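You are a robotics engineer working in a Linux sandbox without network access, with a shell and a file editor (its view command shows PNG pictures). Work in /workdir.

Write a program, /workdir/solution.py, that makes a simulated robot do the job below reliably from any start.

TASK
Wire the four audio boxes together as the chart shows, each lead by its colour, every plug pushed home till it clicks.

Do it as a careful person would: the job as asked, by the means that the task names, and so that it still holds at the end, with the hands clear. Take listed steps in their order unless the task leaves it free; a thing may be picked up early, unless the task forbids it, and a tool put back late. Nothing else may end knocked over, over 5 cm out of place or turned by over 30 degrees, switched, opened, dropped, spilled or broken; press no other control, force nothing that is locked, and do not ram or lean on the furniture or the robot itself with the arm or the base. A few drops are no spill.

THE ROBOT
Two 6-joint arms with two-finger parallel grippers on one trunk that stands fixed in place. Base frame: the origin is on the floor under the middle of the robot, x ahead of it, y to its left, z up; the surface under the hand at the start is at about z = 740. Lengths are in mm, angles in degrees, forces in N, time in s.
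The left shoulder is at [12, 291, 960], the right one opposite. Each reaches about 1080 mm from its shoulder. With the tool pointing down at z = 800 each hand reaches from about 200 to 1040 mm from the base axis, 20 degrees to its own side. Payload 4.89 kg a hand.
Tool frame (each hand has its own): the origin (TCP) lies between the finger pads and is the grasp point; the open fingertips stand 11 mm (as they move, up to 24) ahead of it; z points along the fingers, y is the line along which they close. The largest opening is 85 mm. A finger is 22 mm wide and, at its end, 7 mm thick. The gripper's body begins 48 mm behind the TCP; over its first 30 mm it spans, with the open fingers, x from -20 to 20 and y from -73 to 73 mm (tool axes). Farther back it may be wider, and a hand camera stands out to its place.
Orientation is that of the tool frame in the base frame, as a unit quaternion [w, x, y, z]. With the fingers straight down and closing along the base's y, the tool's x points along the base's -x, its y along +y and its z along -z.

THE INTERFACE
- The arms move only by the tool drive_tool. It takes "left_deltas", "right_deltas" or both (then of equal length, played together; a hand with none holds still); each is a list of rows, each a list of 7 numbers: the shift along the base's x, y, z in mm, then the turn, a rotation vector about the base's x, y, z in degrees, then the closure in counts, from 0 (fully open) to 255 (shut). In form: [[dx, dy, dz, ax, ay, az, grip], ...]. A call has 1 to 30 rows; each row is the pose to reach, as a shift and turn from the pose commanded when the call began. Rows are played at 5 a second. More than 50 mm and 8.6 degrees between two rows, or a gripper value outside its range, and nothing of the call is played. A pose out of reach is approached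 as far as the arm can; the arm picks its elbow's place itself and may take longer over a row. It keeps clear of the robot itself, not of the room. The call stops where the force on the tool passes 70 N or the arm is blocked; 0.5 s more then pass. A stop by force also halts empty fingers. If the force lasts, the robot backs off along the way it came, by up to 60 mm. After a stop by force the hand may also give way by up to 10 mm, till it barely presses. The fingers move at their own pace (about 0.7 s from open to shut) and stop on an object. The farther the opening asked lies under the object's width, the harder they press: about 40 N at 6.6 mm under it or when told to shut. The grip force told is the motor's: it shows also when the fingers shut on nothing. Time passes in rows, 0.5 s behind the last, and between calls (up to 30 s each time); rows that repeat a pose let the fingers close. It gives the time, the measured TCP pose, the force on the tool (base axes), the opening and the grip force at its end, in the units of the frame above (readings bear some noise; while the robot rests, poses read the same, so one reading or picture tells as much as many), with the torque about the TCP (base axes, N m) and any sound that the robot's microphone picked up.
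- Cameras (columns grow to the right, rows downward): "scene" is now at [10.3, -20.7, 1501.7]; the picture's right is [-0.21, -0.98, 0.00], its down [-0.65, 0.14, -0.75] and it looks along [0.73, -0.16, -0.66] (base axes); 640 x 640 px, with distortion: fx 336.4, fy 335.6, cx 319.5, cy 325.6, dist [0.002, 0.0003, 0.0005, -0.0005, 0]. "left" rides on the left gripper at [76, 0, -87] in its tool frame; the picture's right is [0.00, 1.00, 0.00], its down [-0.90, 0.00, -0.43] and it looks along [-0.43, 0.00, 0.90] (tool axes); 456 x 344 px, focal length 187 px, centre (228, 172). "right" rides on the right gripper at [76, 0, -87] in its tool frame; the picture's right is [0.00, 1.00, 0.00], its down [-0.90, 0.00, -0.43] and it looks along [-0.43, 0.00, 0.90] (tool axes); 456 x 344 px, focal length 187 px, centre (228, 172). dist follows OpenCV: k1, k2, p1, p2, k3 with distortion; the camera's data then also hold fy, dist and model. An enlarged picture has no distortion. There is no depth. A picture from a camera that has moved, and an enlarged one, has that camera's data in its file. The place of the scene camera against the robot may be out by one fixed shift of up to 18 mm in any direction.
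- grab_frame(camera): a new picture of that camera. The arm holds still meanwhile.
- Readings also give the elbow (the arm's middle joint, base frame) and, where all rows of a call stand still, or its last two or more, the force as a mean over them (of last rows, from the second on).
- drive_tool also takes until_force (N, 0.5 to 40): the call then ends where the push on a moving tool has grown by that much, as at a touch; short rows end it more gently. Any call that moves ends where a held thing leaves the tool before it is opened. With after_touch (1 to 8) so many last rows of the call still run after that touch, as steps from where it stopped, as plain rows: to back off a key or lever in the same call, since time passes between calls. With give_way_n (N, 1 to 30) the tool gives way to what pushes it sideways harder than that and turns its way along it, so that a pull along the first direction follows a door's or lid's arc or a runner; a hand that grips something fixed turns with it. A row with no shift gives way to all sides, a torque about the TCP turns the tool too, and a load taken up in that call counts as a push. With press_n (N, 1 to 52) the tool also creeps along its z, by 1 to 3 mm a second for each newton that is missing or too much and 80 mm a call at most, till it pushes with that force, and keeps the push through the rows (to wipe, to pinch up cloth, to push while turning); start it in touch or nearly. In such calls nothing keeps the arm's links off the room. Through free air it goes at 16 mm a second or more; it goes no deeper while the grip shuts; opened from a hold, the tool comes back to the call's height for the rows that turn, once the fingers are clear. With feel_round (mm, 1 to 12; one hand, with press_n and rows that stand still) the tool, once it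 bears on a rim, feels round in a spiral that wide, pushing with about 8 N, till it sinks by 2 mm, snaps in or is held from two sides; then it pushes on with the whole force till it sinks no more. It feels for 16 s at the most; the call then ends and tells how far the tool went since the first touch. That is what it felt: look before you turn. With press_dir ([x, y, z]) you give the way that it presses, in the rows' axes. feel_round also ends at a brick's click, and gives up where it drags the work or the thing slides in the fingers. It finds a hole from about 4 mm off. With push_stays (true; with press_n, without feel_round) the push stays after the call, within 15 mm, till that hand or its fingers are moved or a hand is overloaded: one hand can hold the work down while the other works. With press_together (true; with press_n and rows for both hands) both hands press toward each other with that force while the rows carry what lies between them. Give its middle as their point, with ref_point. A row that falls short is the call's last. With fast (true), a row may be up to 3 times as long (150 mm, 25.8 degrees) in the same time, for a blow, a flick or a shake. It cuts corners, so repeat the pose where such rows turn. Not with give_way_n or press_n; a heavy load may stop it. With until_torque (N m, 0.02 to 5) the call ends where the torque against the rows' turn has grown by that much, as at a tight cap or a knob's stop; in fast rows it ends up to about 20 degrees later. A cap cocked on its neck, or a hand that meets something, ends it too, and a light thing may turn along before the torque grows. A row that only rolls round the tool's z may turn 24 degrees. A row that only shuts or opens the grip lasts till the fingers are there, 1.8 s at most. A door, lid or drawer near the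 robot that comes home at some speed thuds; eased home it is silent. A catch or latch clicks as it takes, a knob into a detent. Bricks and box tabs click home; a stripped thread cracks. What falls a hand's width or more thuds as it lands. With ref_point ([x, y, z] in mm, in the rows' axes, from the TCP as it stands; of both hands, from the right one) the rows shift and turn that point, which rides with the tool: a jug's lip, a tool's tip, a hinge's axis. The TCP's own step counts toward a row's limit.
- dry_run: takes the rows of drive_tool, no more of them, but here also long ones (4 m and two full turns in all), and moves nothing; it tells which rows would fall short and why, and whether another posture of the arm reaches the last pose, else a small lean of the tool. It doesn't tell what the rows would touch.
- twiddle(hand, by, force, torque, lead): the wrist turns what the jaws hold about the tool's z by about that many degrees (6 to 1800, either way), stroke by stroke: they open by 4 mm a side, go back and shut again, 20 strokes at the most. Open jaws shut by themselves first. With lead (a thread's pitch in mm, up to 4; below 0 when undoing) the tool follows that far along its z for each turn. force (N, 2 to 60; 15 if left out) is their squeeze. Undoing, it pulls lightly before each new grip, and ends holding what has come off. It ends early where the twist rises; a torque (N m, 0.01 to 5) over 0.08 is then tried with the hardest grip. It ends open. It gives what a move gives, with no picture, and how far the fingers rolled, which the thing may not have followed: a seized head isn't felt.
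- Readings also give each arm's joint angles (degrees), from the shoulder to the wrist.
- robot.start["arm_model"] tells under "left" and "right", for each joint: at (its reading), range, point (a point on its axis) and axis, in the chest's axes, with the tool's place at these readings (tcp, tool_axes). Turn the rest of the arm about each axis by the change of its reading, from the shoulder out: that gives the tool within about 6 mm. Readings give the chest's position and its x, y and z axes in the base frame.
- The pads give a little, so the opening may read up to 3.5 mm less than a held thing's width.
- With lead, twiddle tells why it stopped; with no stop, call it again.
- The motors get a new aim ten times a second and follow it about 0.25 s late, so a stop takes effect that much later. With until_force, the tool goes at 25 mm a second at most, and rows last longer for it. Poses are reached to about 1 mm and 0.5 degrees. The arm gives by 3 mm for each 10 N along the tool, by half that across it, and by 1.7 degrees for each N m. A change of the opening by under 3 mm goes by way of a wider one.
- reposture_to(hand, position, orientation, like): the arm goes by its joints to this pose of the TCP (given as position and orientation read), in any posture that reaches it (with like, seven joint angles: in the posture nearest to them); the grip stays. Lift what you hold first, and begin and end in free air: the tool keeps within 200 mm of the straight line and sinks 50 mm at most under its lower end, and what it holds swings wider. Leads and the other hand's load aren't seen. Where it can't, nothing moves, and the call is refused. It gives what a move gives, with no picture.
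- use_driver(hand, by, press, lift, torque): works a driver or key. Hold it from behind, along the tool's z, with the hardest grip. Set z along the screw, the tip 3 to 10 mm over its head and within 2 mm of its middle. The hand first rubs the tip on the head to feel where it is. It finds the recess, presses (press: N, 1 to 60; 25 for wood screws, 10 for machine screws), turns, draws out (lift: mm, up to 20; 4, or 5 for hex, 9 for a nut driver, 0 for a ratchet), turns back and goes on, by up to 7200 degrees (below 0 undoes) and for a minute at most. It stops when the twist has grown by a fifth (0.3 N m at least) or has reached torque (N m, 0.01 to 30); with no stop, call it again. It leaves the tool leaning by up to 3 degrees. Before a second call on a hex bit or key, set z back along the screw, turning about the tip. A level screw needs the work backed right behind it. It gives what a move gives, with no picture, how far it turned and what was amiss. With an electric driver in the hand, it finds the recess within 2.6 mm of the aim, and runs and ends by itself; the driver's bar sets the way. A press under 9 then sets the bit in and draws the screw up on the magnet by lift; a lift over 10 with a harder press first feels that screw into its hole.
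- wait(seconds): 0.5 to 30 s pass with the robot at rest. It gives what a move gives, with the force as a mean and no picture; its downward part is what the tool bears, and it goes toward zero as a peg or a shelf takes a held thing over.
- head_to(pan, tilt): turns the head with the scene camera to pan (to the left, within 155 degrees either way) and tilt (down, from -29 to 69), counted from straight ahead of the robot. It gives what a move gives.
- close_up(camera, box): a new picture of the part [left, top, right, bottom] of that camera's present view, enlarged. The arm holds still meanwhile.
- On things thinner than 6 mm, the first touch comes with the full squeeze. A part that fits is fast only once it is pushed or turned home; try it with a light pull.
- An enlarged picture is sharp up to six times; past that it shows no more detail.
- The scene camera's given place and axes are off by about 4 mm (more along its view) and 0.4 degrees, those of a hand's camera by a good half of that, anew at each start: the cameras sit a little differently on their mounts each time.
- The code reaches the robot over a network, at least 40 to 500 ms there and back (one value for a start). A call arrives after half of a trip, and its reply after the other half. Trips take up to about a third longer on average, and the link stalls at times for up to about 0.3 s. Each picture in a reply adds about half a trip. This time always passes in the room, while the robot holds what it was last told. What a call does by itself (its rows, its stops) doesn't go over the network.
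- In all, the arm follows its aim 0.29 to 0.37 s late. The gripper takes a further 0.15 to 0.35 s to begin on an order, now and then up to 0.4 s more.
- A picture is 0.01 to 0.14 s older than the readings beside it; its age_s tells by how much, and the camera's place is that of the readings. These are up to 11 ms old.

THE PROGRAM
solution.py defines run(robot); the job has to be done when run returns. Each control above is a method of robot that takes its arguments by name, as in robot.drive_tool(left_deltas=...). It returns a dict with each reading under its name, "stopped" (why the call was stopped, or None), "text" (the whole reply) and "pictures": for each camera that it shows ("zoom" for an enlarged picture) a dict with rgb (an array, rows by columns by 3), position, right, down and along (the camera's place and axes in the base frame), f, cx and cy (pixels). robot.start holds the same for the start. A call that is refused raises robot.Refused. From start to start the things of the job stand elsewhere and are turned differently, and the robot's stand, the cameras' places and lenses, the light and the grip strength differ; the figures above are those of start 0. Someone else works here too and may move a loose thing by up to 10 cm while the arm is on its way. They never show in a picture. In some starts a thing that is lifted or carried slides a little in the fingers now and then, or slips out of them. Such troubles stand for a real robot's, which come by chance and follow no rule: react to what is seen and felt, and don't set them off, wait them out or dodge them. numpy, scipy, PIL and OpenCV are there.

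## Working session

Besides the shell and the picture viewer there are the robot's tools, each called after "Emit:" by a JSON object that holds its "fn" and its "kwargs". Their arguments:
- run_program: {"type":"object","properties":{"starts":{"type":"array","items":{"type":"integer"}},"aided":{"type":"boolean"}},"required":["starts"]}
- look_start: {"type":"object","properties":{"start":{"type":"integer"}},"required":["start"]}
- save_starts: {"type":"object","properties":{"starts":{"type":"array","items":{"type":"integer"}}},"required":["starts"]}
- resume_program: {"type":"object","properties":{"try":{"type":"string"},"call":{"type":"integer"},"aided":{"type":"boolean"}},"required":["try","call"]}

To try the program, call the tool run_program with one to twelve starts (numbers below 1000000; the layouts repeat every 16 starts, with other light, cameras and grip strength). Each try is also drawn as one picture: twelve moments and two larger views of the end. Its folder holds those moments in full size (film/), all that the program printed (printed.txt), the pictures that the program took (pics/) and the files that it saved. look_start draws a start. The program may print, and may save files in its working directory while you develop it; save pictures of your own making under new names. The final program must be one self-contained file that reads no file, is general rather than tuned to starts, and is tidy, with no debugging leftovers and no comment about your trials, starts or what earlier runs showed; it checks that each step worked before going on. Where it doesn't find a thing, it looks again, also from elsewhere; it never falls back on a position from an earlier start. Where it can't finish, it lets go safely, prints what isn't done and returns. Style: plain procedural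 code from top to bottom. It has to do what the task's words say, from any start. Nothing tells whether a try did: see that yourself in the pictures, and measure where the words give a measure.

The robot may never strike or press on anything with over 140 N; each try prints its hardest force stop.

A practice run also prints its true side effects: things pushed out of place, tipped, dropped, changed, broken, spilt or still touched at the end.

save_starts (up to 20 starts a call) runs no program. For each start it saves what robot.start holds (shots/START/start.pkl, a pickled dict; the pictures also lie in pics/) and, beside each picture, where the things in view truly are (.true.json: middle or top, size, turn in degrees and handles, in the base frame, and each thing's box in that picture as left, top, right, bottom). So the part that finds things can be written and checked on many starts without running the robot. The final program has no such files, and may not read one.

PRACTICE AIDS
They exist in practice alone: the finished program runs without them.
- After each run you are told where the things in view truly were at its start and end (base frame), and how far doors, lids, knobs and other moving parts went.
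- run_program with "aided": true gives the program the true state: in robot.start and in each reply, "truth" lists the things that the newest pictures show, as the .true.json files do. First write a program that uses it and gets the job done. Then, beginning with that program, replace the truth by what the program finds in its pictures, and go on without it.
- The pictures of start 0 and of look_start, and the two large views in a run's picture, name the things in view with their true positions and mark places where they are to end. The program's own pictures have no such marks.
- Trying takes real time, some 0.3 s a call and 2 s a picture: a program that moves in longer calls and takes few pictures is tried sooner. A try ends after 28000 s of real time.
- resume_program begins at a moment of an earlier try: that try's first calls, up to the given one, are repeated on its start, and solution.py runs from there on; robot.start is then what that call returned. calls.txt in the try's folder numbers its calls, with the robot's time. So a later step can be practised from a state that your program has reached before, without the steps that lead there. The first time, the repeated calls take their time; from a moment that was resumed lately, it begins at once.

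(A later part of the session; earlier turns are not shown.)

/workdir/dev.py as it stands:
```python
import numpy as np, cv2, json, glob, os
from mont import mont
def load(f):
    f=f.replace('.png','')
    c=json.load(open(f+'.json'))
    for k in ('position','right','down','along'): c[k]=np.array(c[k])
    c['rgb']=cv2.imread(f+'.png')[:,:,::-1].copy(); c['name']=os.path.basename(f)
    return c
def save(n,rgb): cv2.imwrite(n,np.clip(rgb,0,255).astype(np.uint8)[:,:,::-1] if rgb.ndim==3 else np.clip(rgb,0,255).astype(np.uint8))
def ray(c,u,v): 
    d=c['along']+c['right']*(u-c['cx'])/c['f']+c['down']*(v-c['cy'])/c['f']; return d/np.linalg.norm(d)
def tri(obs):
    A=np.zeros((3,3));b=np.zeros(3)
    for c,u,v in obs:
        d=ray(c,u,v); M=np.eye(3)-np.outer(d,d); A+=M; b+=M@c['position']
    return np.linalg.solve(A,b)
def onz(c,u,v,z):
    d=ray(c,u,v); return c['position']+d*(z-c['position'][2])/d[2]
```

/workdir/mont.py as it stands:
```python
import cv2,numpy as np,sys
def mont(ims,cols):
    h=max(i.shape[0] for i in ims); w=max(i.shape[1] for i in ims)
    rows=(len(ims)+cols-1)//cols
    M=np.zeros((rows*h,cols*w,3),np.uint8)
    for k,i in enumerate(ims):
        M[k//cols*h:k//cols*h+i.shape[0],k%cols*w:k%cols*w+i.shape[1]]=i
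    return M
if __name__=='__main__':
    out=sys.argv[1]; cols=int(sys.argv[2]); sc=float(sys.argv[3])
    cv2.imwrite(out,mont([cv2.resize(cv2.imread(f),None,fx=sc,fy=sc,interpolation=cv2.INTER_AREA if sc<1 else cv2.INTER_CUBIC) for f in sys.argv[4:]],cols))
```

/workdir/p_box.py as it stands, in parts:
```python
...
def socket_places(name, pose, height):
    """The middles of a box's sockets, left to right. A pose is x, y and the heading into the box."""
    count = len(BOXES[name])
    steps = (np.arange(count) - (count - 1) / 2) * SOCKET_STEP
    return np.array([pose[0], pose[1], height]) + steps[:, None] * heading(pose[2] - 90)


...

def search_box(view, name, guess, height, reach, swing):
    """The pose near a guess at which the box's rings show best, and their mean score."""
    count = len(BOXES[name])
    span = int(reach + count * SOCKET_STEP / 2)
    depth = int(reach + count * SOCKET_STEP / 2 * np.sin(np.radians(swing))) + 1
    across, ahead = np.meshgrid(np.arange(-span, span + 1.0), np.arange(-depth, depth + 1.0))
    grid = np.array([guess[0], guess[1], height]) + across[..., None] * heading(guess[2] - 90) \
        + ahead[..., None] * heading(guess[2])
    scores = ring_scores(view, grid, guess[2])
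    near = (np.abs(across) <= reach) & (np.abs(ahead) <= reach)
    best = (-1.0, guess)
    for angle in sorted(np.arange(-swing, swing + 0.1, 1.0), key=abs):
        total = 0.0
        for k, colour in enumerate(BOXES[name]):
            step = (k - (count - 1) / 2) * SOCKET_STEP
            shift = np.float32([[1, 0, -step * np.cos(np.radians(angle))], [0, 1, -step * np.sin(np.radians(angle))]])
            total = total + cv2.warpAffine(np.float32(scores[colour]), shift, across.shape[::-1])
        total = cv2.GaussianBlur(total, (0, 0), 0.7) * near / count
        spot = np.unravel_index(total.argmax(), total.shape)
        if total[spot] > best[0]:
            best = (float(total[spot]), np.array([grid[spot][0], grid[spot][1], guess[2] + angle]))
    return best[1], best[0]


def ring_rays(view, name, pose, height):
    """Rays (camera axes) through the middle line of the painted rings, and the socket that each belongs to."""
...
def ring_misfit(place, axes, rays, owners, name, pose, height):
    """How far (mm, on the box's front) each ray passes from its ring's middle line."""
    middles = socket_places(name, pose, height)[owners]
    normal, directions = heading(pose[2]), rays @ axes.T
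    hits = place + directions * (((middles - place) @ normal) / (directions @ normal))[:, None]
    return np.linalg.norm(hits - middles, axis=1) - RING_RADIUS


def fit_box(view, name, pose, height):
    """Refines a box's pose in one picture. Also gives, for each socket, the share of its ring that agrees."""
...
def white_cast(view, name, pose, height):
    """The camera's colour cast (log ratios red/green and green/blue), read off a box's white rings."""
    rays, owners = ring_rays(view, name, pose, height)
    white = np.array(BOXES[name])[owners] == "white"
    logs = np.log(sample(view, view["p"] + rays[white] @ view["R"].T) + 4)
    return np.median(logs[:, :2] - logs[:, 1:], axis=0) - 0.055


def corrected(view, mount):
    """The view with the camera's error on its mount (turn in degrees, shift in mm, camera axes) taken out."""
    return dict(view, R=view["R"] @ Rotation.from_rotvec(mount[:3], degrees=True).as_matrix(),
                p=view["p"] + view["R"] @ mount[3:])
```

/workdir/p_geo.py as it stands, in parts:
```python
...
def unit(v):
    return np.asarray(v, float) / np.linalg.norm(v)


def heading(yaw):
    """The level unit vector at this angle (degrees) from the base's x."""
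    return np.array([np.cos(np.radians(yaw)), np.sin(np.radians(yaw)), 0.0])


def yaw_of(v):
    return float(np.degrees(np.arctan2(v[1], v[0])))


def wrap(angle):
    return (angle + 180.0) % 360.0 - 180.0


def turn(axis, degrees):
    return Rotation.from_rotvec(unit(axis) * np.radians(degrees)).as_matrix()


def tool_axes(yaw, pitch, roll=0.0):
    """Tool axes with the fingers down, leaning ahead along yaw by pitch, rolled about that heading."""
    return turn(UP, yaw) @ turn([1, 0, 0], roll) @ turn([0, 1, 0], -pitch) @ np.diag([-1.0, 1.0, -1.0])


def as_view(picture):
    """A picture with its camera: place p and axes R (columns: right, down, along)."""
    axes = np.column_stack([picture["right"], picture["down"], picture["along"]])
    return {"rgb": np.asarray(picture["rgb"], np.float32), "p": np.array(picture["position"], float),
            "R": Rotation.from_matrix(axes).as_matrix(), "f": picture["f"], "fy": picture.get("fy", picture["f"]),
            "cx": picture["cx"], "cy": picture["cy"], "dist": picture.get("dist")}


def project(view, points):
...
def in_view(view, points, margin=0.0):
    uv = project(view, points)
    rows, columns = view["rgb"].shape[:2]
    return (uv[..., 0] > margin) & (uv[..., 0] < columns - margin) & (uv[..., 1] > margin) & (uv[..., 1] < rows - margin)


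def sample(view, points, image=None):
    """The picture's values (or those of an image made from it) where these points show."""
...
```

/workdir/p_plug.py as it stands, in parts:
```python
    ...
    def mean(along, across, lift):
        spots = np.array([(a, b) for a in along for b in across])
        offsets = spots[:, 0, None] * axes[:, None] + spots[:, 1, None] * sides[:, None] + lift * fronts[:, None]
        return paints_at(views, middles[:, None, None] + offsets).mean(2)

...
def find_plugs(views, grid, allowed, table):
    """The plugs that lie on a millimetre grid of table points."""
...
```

```bash
cd /workdir && cat > p_head.py <<'E'
"""Wires the converter, tone control, headphone amp and battery together, one plug at a time.

The head camera finds the boxes and the loose plugs. A hand camera measures each plug before it is
gripped and again in the fingers, and the plug is pushed into its socket until it is heard to click.
Lengths are in mm, angles in degrees, forces in N.
"""
import itertools

import cv2
import numpy as np
from scipy import ndimage
from scipy.optimize import least_squares
from scipy.spatial.transform import Rotation

# The boxes with their sockets' colours from left to right, and the pairs of sockets that the chart joins.
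BOXES = {"converter": ("white", "red"), "tone control": ("white", "red", "white", "red", "yellow"),
         "headphone amp": ("white", "red", "yellow"), "battery": ("yellow", "yellow")}
WIRING = [(("converter", 0), ("tone control", 0)), (("converter", 1), ("tone control", 1)),
          (("tone control", 2), ("headphone amp", 0)), (("tone control", 3), ("headphone amp", 1)),
          (("tone control", 4), ("battery", 0)), (("headphone amp", 2), ("battery", 1))]
SOCKET_STEP, SOCKET_HEIGHT, RING_RADIUS = 36.0, 26.0, 9.25
BOX_HEIGHT, BOX_DEPTH, BOX_MARGIN = 53.0, 100.0, 34.0

# A plug's measures; places along its axis count from the middle of its body.
PLUGS = {"white": {"radius": 7.0, "pin": 30.0, "cord": 295.0},
         "red": {"radius": 7.0, "pin": 30.0, "cord": 295.0},
         "yellow": {"radius": 6.0, "pin": 9.5, "cord": 360.0}}
COLOURS = list(PLUGS)
BODY_FRONT, BODY_RIM, PLUG_TAIL = 15.0, -12.5, -23.0
RELIEF = (-14.5, 3.9, -23.0, 2.7)

# The robot.
UP = np.array([0.0, 0.0, 1.0])
TABLE_HEIGHT = 740.0
PARKED = {"right": np.array([430.0, -620.0, 1100.0]), "left": np.array([480.0, 380.0, 1100.0])}
FINGERTIP, FINGER_HALF = 24.4, 11.0
HAND_CAMERA = np.array([76.0, 0.0, -87.0])


E
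python - <<'E'
import re
s=open('p_box.py').read()
s=s.replace('''def search_box(view, name, guess, height, reach, swing):
    """The pose near a guess at which the box's rings show best, and their mean score."""''','''def search_box(view, name, guess, height, reach, swing, taken=()):
    """The pose near a guess at which the box's rings show best, and their mean score.
    taken: the places of other boxes' sockets."""''')
s=s.replace('''    near = (np.abs(across)''','''    for place in taken:
        for colour in scores:
            scores[colour][np.linalg.norm(grid - place, axis=2) < 20] = 0
    near = (np.abs(across)''')
s=s.replace('''def corrected(view, mount):''','''def fit_mount(sightings, boxes, height, shift, slack):
    """Fits a camera's error on its mount to the rings that it saw, with the boxes' poses and the sockets'
    height. shift and slack (mm) tell how far the camera and the boxes may be from where they are thought."""
    names = sorted({name for _, name, _, _ in sightings})
    start = np.concatenate([np.zeros(6), [height]] + [boxes[name] for name in names])
    spread = np.r_[[0.4] * 3, [shift] * 3, [slack] * (len(start) - 6)]

    def misfit(x):
        poses, errors = dict(zip(names, x[7:].reshape(-1, 3))), []
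        for view, name, rays, owners in sightings:
            camera = corrected(view, x[:6])
            errors.append(ring_misfit(camera["p"], camera["R"], rays, owners, name, poses[name], x[6]))
        return np.concatenate(errors)

    def weighed(x):
        errors = misfit(x)
        return np.r_[errors / (1 + (errors / 0.3) ** 2) ** 0.25, 0.4 * (x - start) / spread]

    x = least_squares(weighed, start, x_scale=np.minimum(spread, 1.0)).x
    return x[:6], x[6], dict(zip(names, x[7:].reshape(-1, 3))), float(np.median(np.abs(misfit(x))))


def corrected(view, mount):''')
open('p_box.py','w').write(s)
E
cat > p_arm.py <<'E'
# ---------------------------------------------------------------- arms

def pose_in(reply, hand):
    w, x, y, z = reply[hand + "_orientation"]
    return np.array(reply[hand + "_position"], float), Rotation.from_quat([x, y, z, w]).as_matrix()


def pose_of(job, hand):
    return pose_in(job["now"], hand)


def poses_along(start, waypoints, step):
    """Poses a row apart on straight lines through the waypoints (place, axes and maybe a step of its own)."""
    poses = [start]
    for place, axes, *own_step in waypoints:
        last_place, last_axes = poses[-1]
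        swing = Rotation.from_matrix(axes @ last_axes.T).as_rotvec()
        count = int(max(np.linalg.norm(place - last_place) / min(own_step + [step]),
                        np.degrees(np.linalg.norm(swing)) / 8)) + 1
        for share in np.arange(1, count + 1) / count:
            poses.append((last_place + share * (place - last_place),
                          Rotation.from_rotvec(share * swing).as_matrix() @ last_axes))
    return poses[1:]


def as_rows(start, poses, grip):
    return [(place - start[0]).tolist() + Rotation.from_matrix(axes @ start[1].T).as_rotvec(degrees=True).tolist()
            + [grip] for place, axes in poses]


def drive(job, hand, waypoints, step=48.0, opening=None, rest=1, **options):
    """Moves a hand through the waypoints. Tells whether it went all the way."""
    if opening is not None:
        job["grip"][hand] = round(255 * (1 - opening / 85))
    start = pose_of(job, hand)
    poses = poses_along(start, waypoints, step)
    poses += poses[-1:] * rest
    for first in range(0, len(poses), 30):
        rows = as_rows(start, poses[first:first + 30], job["grip"][hand])
        job["now"] = job["robot"].drive_tool(**{hand + "_deltas": rows}, **options)
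        job["clicked"] |= "snap" in job["now"]["text"] or "click" in str(job["now"].get("heard"))
        if job["now"]["stopped"]:
            say(job, "   stop:", job["now"]["stopped"][:90])  # dbg
            return False
        start = poses[:first + 30][-1]
    return True


def nudge(job, hand, shift, **options):
    place, axes = pose_of(job, hand)
    return drive(job, hand, [(place + shift, axes)], **options)


def set_fingers(job, hand, opening):
    """Opens or shuts the fingers where the hand is, and gives the width that they come to."""
    nudge(job, hand, np.zeros(3), opening=opening, rest=2 if opening else 3)
    return job["now"][hand + "_grip_width"]


def overhead(job, place):
    """A pose high over the leads near a place, well clear of the boxes and the chart."""
    way = heading(row_yaw(job))
    place = place - way * max(110 - distance_out(job, place), 0)
    return np.array([place[0], place[1], job["table"] + 230]), tool_axes(row_yaw(job), 20)


def park(job):
    """Takes the empty hands up and out of the head camera's way."""
    for hand, parked in PARKED.items():
        place, axes = pose_of(job, hand)
        if np.linalg.norm(place - parked) > 20:
            waypoints = [(parked, tool_axes(0, 0))]
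            if job["boxes"] and place[2] < job["table"] + 220:
                lifted = place + UP * max(job["table"] + 110 - place[2], 0)
                waypoints = [(lifted, axes), overhead(job, place)] + waypoints
            drive(job, hand, waypoints, rest=0)


def stretch(job, hand, place, axes):
    """How far the arm's first wrist joint is from its shoulder at this pose; about 815 is a straight arm."""
    side = 1 if hand == "right" else -1
    base = np.add(job["robot"].start["chest position"], job["robot"].start["arm_model"][hand]["point"][0])
    wrist = place - 242 * axes[:, 2] - base
    across = heading(yaw_of(wrist) + 90 - side * np.degrees(np.arcsin(min(134 / np.hypot(*wrist[:2]), 1))))
    return float(np.linalg.norm(wrist - 100 * unit(np.cross(axes[:, 2], across)) - 134 * side * across))


def in_reach(job, hand, poses):
    rows = as_rows(pose_of(job, hand), poses, job["grip"][hand])
    try:
        return "fall short" not in job["robot"].dry_run(**{hand + "_deltas": rows})["text"]
    except job["robot"].Refused:
        return False


def room_for_hand(job, place, axes, opening, own=None):
    """The least distance from the gripper and its camera to the table's boxes and seated plugs."""
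    half = opening / 2
    profile = np.array([[FINGERTIP, 11, half + 7.5], [12, 11, half + 7.5], [4, 11, half + 14], [-6, 13, half + 19],
                        [-15, 16, half + 24], [-27, 16, half + 31], [-48, 20, half + 42], [-69, 20, 65]])
    points = [[a * x, b * y, z] for z, x, y in profile for a in (-1, 0, 1) for b in (-1, -0.7, 0.7, 1)]
    points += [HAND_CAMERA + [x, y, 12] for x in (-20, 20) for y in (-22, 22)]
    points = place + np.array(points) @ axes.T
    room = 99.0
    for name, pose in job["boxes"].items():
        local = (points - [pose[0], pose[1], job["table"]]) @ turn(UP, pose[2]) - [BOX_DEPTH / 2, 0, 0]
        size = [BOX_DEPTH / 2, (len(BOXES[name]) - 1) * SOCKET_STEP / 2 + BOX_MARGIN, BOX_HEIGHT]
        room = min(room, (np.abs(local) - size).max(1).min())
    for socket in job["seated"] - {own}:
        middle, way = socket_pose(job, socket)
        nearest = middle - np.outer(np.clip((middle - points) @ way, 0, 2 * BODY_FRONT), way)
        room = min(room, np.linalg.norm(points - nearest, axis=1).min() - 7)
    return float(room)


E
cat > p_see.py <<'E'
# ---------------------------------------------------------------- looking round

def row_yaw(job):
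    return job["boxes"]["tone control"][2]


def row_point(job, right, out):
    """The table point so far to the right of the tone control's middle and so far in front of the row."""
    x, y, yaw = job["boxes"]["tone control"]
    return [x, y, job["table"]] + np.multiply.outer(right, heading(yaw - 90)) - np.multiply.outer(out, heading(yaw))


def distance_out(job, place):
    return (row_point(job, 0, 0) - place) @ heading(row_yaw(job))


def distance_right(job, place):
    return (place - row_point(job, 0, 0)) @ heading(row_yaw(job) - 90)


def socket_pose(job, socket):
    """A socket's middle and the way into it."""
    name, number = socket
    pose = job["boxes"][name]
    return socket_places(name, pose, job["table"] + SOCKET_HEIGHT)[number], heading(pose[2])


def colour_of(socket):
    return BOXES[socket[0]][socket[1]]


def seated_plug(job, socket):
    middle, way = socket_pose(job, socket)
    return {"colour": colour_of(socket), "at": middle - BODY_FRONT * way, "axis": way}


def look(job, camera, middle, zoom):
    """An enlarged picture round a point, with the camera's error taken out as far as it is known."""
    lens, mount = job["lenses"][camera], job["mounts"].get(camera, np.zeros(6))
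    if camera != "scene":
        place, axes = pose_of(job, camera)
        lens = dict(lens, p=place + axes @ lens["p"], R=axes @ lens["R"])
    whole = np.array(lens["rgb"].shape[1::-1])
    size = np.round(whole / zoom)
    corner = np.clip(np.round(project(corrected(lens, mount), middle) - size / 2), 0, whole - size)
    reply = job["robot"].close_up(camera=camera, box=[int(edge) for edge in np.r_[corner, corner + size]])
    return dict(corrected(as_view(reply["pictures"]["zoom"]), mount), cast=job["casts"].get(camera))


def row_guesses(view, table):
    """Poses that the tone control may have, from each blue box top that has a green one beside it."""
    x, y = np.meshgrid(np.arange(100, 1400, 4.0), np.arange(-1000, 1000, 4.0))
    grid = np.dstack([x, y, np.full_like(x, table + BOX_HEIGHT)])
    red, green, blue = np.log(cv2.GaussianBlur(sample(view, grid), (0, 0), 1.0) + 6).transpose(2, 0, 1)
    tops = []
    for mask in ((blue - red > 0.35) & (blue - green > 0.17), (green - red > 0.25) & (green - blue > -0.1)):
        labels, count = ndimage.label(ndimage.binary_opening(mask, iterations=2))
        tops.append([grid[labels == k].mean(0) for k in range(1, count + 1) if 250 < (labels == k).sum() < 2600])
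    pairs = sorted(itertools.product(*tops), key=lambda pair: abs(np.linalg.norm(pair[1] - pair[0]) - 190))
    guesses = []
    for blue_top, green_top in pairs[:3]:
        yaw = yaw_of(green_top - blue_top) + 90
        guesses.append(np.r_[(blue_top - BOX_DEPTH / 2 * heading(yaw))[:2], wrap(yaw)])
    return guesses


def locate_box(job, view, name, guess, searches):
    """Fits a box at a guess, else after each of the searches (reach, swing). Gives its pose and how much of
    each ring agrees, or None."""
    height = job["table"] + SOCKET_HEIGHT
    taken = [place for other, pose in job["boxes"].items() if other != name
             for place in socket_places(other, pose, height)]
    needed = np.array([0.1 if (name, k) in job["seated"] else 0.5 for k in range(len(BOXES[name]))])
    for reach, swing in searches:
        pose = search_box(view, name, guess, height, reach, swing, taken)[0] if reach else guess
        pose, agreed = fit_box(view, name, pose, height)
        if agreed.sum() >= max(0.8 * needed.sum(), 0.4):
            return pose, agreed
    return None


def find_boxes(job):
    """Finds the row of boxes with the head camera, turning the head where it must."""
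    robot = job["robot"]
    pan, tilt = robot.start["head pan, tilt"]
    for aside in (0, -25, 25, -50, 50):
        if aside:
            robot.head_to(pan=pan + aside, tilt=tilt)
        job["lenses"]["scene"] = as_view(robot.grab_frame(camera="scene")["pictures"]["scene"])
        for guess in row_guesses(job["lenses"]["scene"], job["table"]):
            job["boxes"] = {}
            for name, right in (("tone control", 0), ("headphone amp", 190), ("converter", -180), ("battery", 330)):
                guess = job["boxes"].get("tone control", guess)
                near = guess + right * heading(guess[2] - 90)
                view = look(job, "scene", np.r_[near[:2], job["table"] + SOCKET_HEIGHT], 5)
                found = locate_box(job, view, name, near, ((50, 12), (130, 30)))
                say(job, "box", name, near.round(), found and (found[0].round(1), found[1].round(1)))  # dbg
                if not found:
                    break
                job["boxes"][name] = found[0]
                if name == "tone control":
                    job["casts"]["scene"] = white_cast(view, name, found[0], job["table"] + SOCKET_HEIGHT)
            else:
                return True
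    job["boxes"] = {}
    return False


def calibrate_hand(job, hand):
    """Looks at a box's rings from several sides to learn how the hand's camera sits on its mount."""
    height = job["table"] + SOCKET_HEIGHT
    names = sorted(("tone control", "headphone amp"),
                   key=lambda n: stretch(job, hand, socket_pose(job, (n, 1))[0], tool_axes(row_yaw(job), 25)))
    for target in names:
        middle = np.r_[job["boxes"][target][:2], height]
        sightings, boxes, waypoints = [], {}, [overhead(job, middle)]
        for aside, pitch in ((0, 42), (35, 25), (0, 8), (-35, 25)):
            axes = tool_axes(row_yaw(job) + aside, pitch)
            for distance in range(175, 400, 15):
                place = middle - axes @ (HAND_CAMERA + distance * unit([-0.2, 0, 1]))
                if place[2] > job["table"] + 100 and stretch(job, hand, place, axes) < 790:
                    break
            drive(job, hand, waypoints + [(place, axes)], opening=24, rest=2)
            waypoints = []
            view = look(job, hand, middle, max(distance / 150, 1.2))
            for name, guess in job["boxes"].items():
                if in_view(view, socket_places(name, guess, height), 15).sum() >= 2:
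                    pose = search_box(view, name, boxes.get(name, guess), height, 12 if name in boxes else 45, 8)[0]
                    pose, agreed = fit_box(view, name, pose, height)
                    if agreed.sum() > 0.5 * len(agreed) + 0.3:
                        boxes[name] = pose
                        sightings.append((view, name, *ring_rays(view, name, pose, height)))
        seen = [sighting[0] for sighting in sightings if sighting[1] == target]
        if len(seen) >= 3:
            mount, fitted, poses, error = fit_mount(sightings, boxes, height, 2.5, 5.0)
            say(job, "cal", hand, mount.round(2), round(fitted, 2), {n[:4]: p.round(1) for n, p in poses.items()}, round(error, 2), len(sightings))  # dbg
            if error < 0.3:
                job["casts"][hand] = np.median([white_cast(view, target, boxes[target], height) for view in seen], 0)
                job["mounts"][hand] = mount
                job["table"] = fitted - SOCKET_HEIGHT
                return poses
    return None


def calibrate_head(job, measured):
    """Learns the head camera's error from boxes that a hand's camera has measured."""
    height, sightings = job["table"] + SOCKET_HEIGHT, []
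    park(job)
    for name in measured:
        view = look(job, "scene", np.r_[job["boxes"][name][:2], height], 6)
        found = locate_box(job, view, name, job["boxes"][name], ((8, 3),))
        if found:
            sightings.append((view, name, *ring_rays(view, name, found[0], height)))
    if not sightings:
        return False
    mount, _, _, error = fit_mount(sightings, measured, height, 10.0, 0.05)
    say(job, "cal scene", mount.round(2), round(error, 2))  # dbg
    if error > 0.5:
        return False
    job["mounts"]["scene"] = mount
    shift = np.mean([measured[name] - job["boxes"][name] for name in measured], axis=0)
    job["boxes"] = {name: measured.get(name, pose + shift) for name, pose in job["boxes"].items()}
    return True


def loose_plugs(job, views):
    """The plugs that these pictures show on the table in front of the boxes."""
    right, out = np.meshgrid(np.arange(-380, 540.0), np.arange(-30, 330.0))
    grid = row_point(job, right, out)
    allowed = np.ones(grid.shape[:2], bool)
    for name, pose in job["boxes"].items():
        local = (grid - [pose[0], pose[1], 0]) @ turn(UP, pose[2])
        half = (len(BOXES[name]) - 1) * SOCKET_STEP / 2 + BOX_MARGIN
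        allowed &= (local[..., 0] < -4) | (local[..., 0] > BOX_DEPTH) | (np.abs(local[..., 1]) > half)
    plugs = find_plugs(views, grid, allowed, job["table"])
    for socket in job["seated"]:
        seated = seated_plug(job, socket)
        sight = unit(seated["at"] - views[0]["p"])
        plugs = [plug for plug in plugs if plug["colour"] != seated["colour"]
                 or np.linalg.norm(np.cross(plug["at"] - seated["at"], sight)) > 9]
    kept = []
    for colour in COLOURS:
        missing = 4 - sum(colour_of(socket) == colour for socket in job["seated"])
        kept += sorted((plug for plug in plugs if plug["colour"] == colour), key=lambda p: -p["score"])[:missing]
    return kept


def survey(job):
    """Parks the hands and looks over the table: places the boxes anew, notes sockets that have come empty,
    and gives the pictures and the loose plugs."""
    park(job)
    views = [look(job, "scene", row_point(job, 80, 130), 2.8)]
    views += [look(job, "scene", row_point(job, right, 95), 5.5) for right in (-150, 80, 310)]
    for name, pose in job["boxes"].items():
        middle = np.r_[pose[:2], job["table"] + SOCKET_HEIGHT]
        view = min(views[1:], key=lambda v: abs(project(v, middle)[0] - v["rgb"].shape[1] / 2))
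        found = locate_box(job, view, name, pose, ((0, 0), (30, 10)))
        if not found and any((name, k) not in job["seated"] for k in range(len(BOXES[name]))):
            found = locate_box(job, look(job, "scene", middle, 4.5), name, pose, ((30, 10), (130, 35)))
        say(job, "  ", name[:4], found and ((found[0] - pose).round(1), found[1].round(1)), quiet=True)  # dbg
        if found:
            job["boxes"][name] = found[0]
            job["seated"] -= {(name, k) for k in np.flatnonzero(found[1] > 0.85)}
    return views, loose_plugs(job, views)


E
cat > t11.py <<'E'
for f in ('p_head','p_geo','p_box','p_plug','p_arm','p_see'): exec(open(f+'.py').read())
from dev import *
import pickle
rings=pickle.load(open('rings16.pkl','rb'))
for s in range(16):
    v=as_view(load(f'sz/{s}_0.png')); R=rings[s]; R=R[R[:,0]<1045]; c=np.median(R@heading(-45)); lat=np.sort(R@heading(-135))[1]
    print(s,((lat+197-36*0)*heading(-135)+c*heading(-45)).round()[:2],[g.round() for g in row_guesses(v,740)])
E
python t11.py
```

```text
0 [ 851. -171.] [array([ 849., -180.,  -42.]), array([1332., -391.,  -99.]), array([ 571., -917.,  157.])]
1 [ 796. -227.] [array([ 797., -231.,  -41.]), array([1199., -573., -114.]), array([1147.,   97.,  -45.])]
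2 [ 845. -191.] [array([ 848., -199.,  -43.]), array([1196.,  130.,  -45.]), array([ 840., -211.,  -26.])]
3 [ 833. -227.] [array([ 827., -240.,  -36.]), array([1252., -566., -111.]), array([ 518., -949.,  151.])]
4 [ 867. -169.] [array([ 878., -153.,  -38.]), array([1344., -426., -104.]), array([1242.,  165.,  -46.])]
5 [ 823. -218.] [array([ 842., -203.,  -41.]), array([1308., -466., -104.]), array([1197.,  126.,  -45.])]
6 [ 712. -165.] [array([ 718., -171.,  -42.]), array([1151., -420., -103.]), array([1064.,  154.,  -46.])]
7 [ 793. -283.] [array([ 789., -292.,  -45.]), array([164., 287., 118.]), array([ 537., -945.,  157.])]
8 [ 841. -155.] [array([ 838., -160.,  -40.]), array([1299., -443., -105.]), array([1205.,  159.,  -46.])]
9 [ 773. -160.] [array([ 793., -143.,  -41.]), array([1186., -438., -110.]), array([ 644., -933.,  169.])]
10 [ 865. -220.] [array([ 900., -212.,  -49.]), array([1336., -494., -108.]), array([1247.,  114.,  -47.])]
11 [ 817. -132.] [array([ 814., -144.,  -41.]), array([1261., -429., -107.]), array([1167.,  187.,  -45.])]
12 [ 873. -210.] [array([ 863., -206.,  -37.]), array([1340., -513., -108.]), array([ 582., -952.,  155.])]
13 [ 783. -186.] [array([ 781., -186.,  -40.]), array([1248., -464., -105.]), array([1157.,  129.,  -47.])]
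14 [ 718. -231.] [array([ 703., -228.,  -33.]), array([ 571., -969.,  168.]), array([1208., -467., -100.])]
15 [ 842. -289.] [array([ 830., -279.,  -36.]), array([1225., -609.,  -42.]), array([ 828., -336.,   33.])]
```

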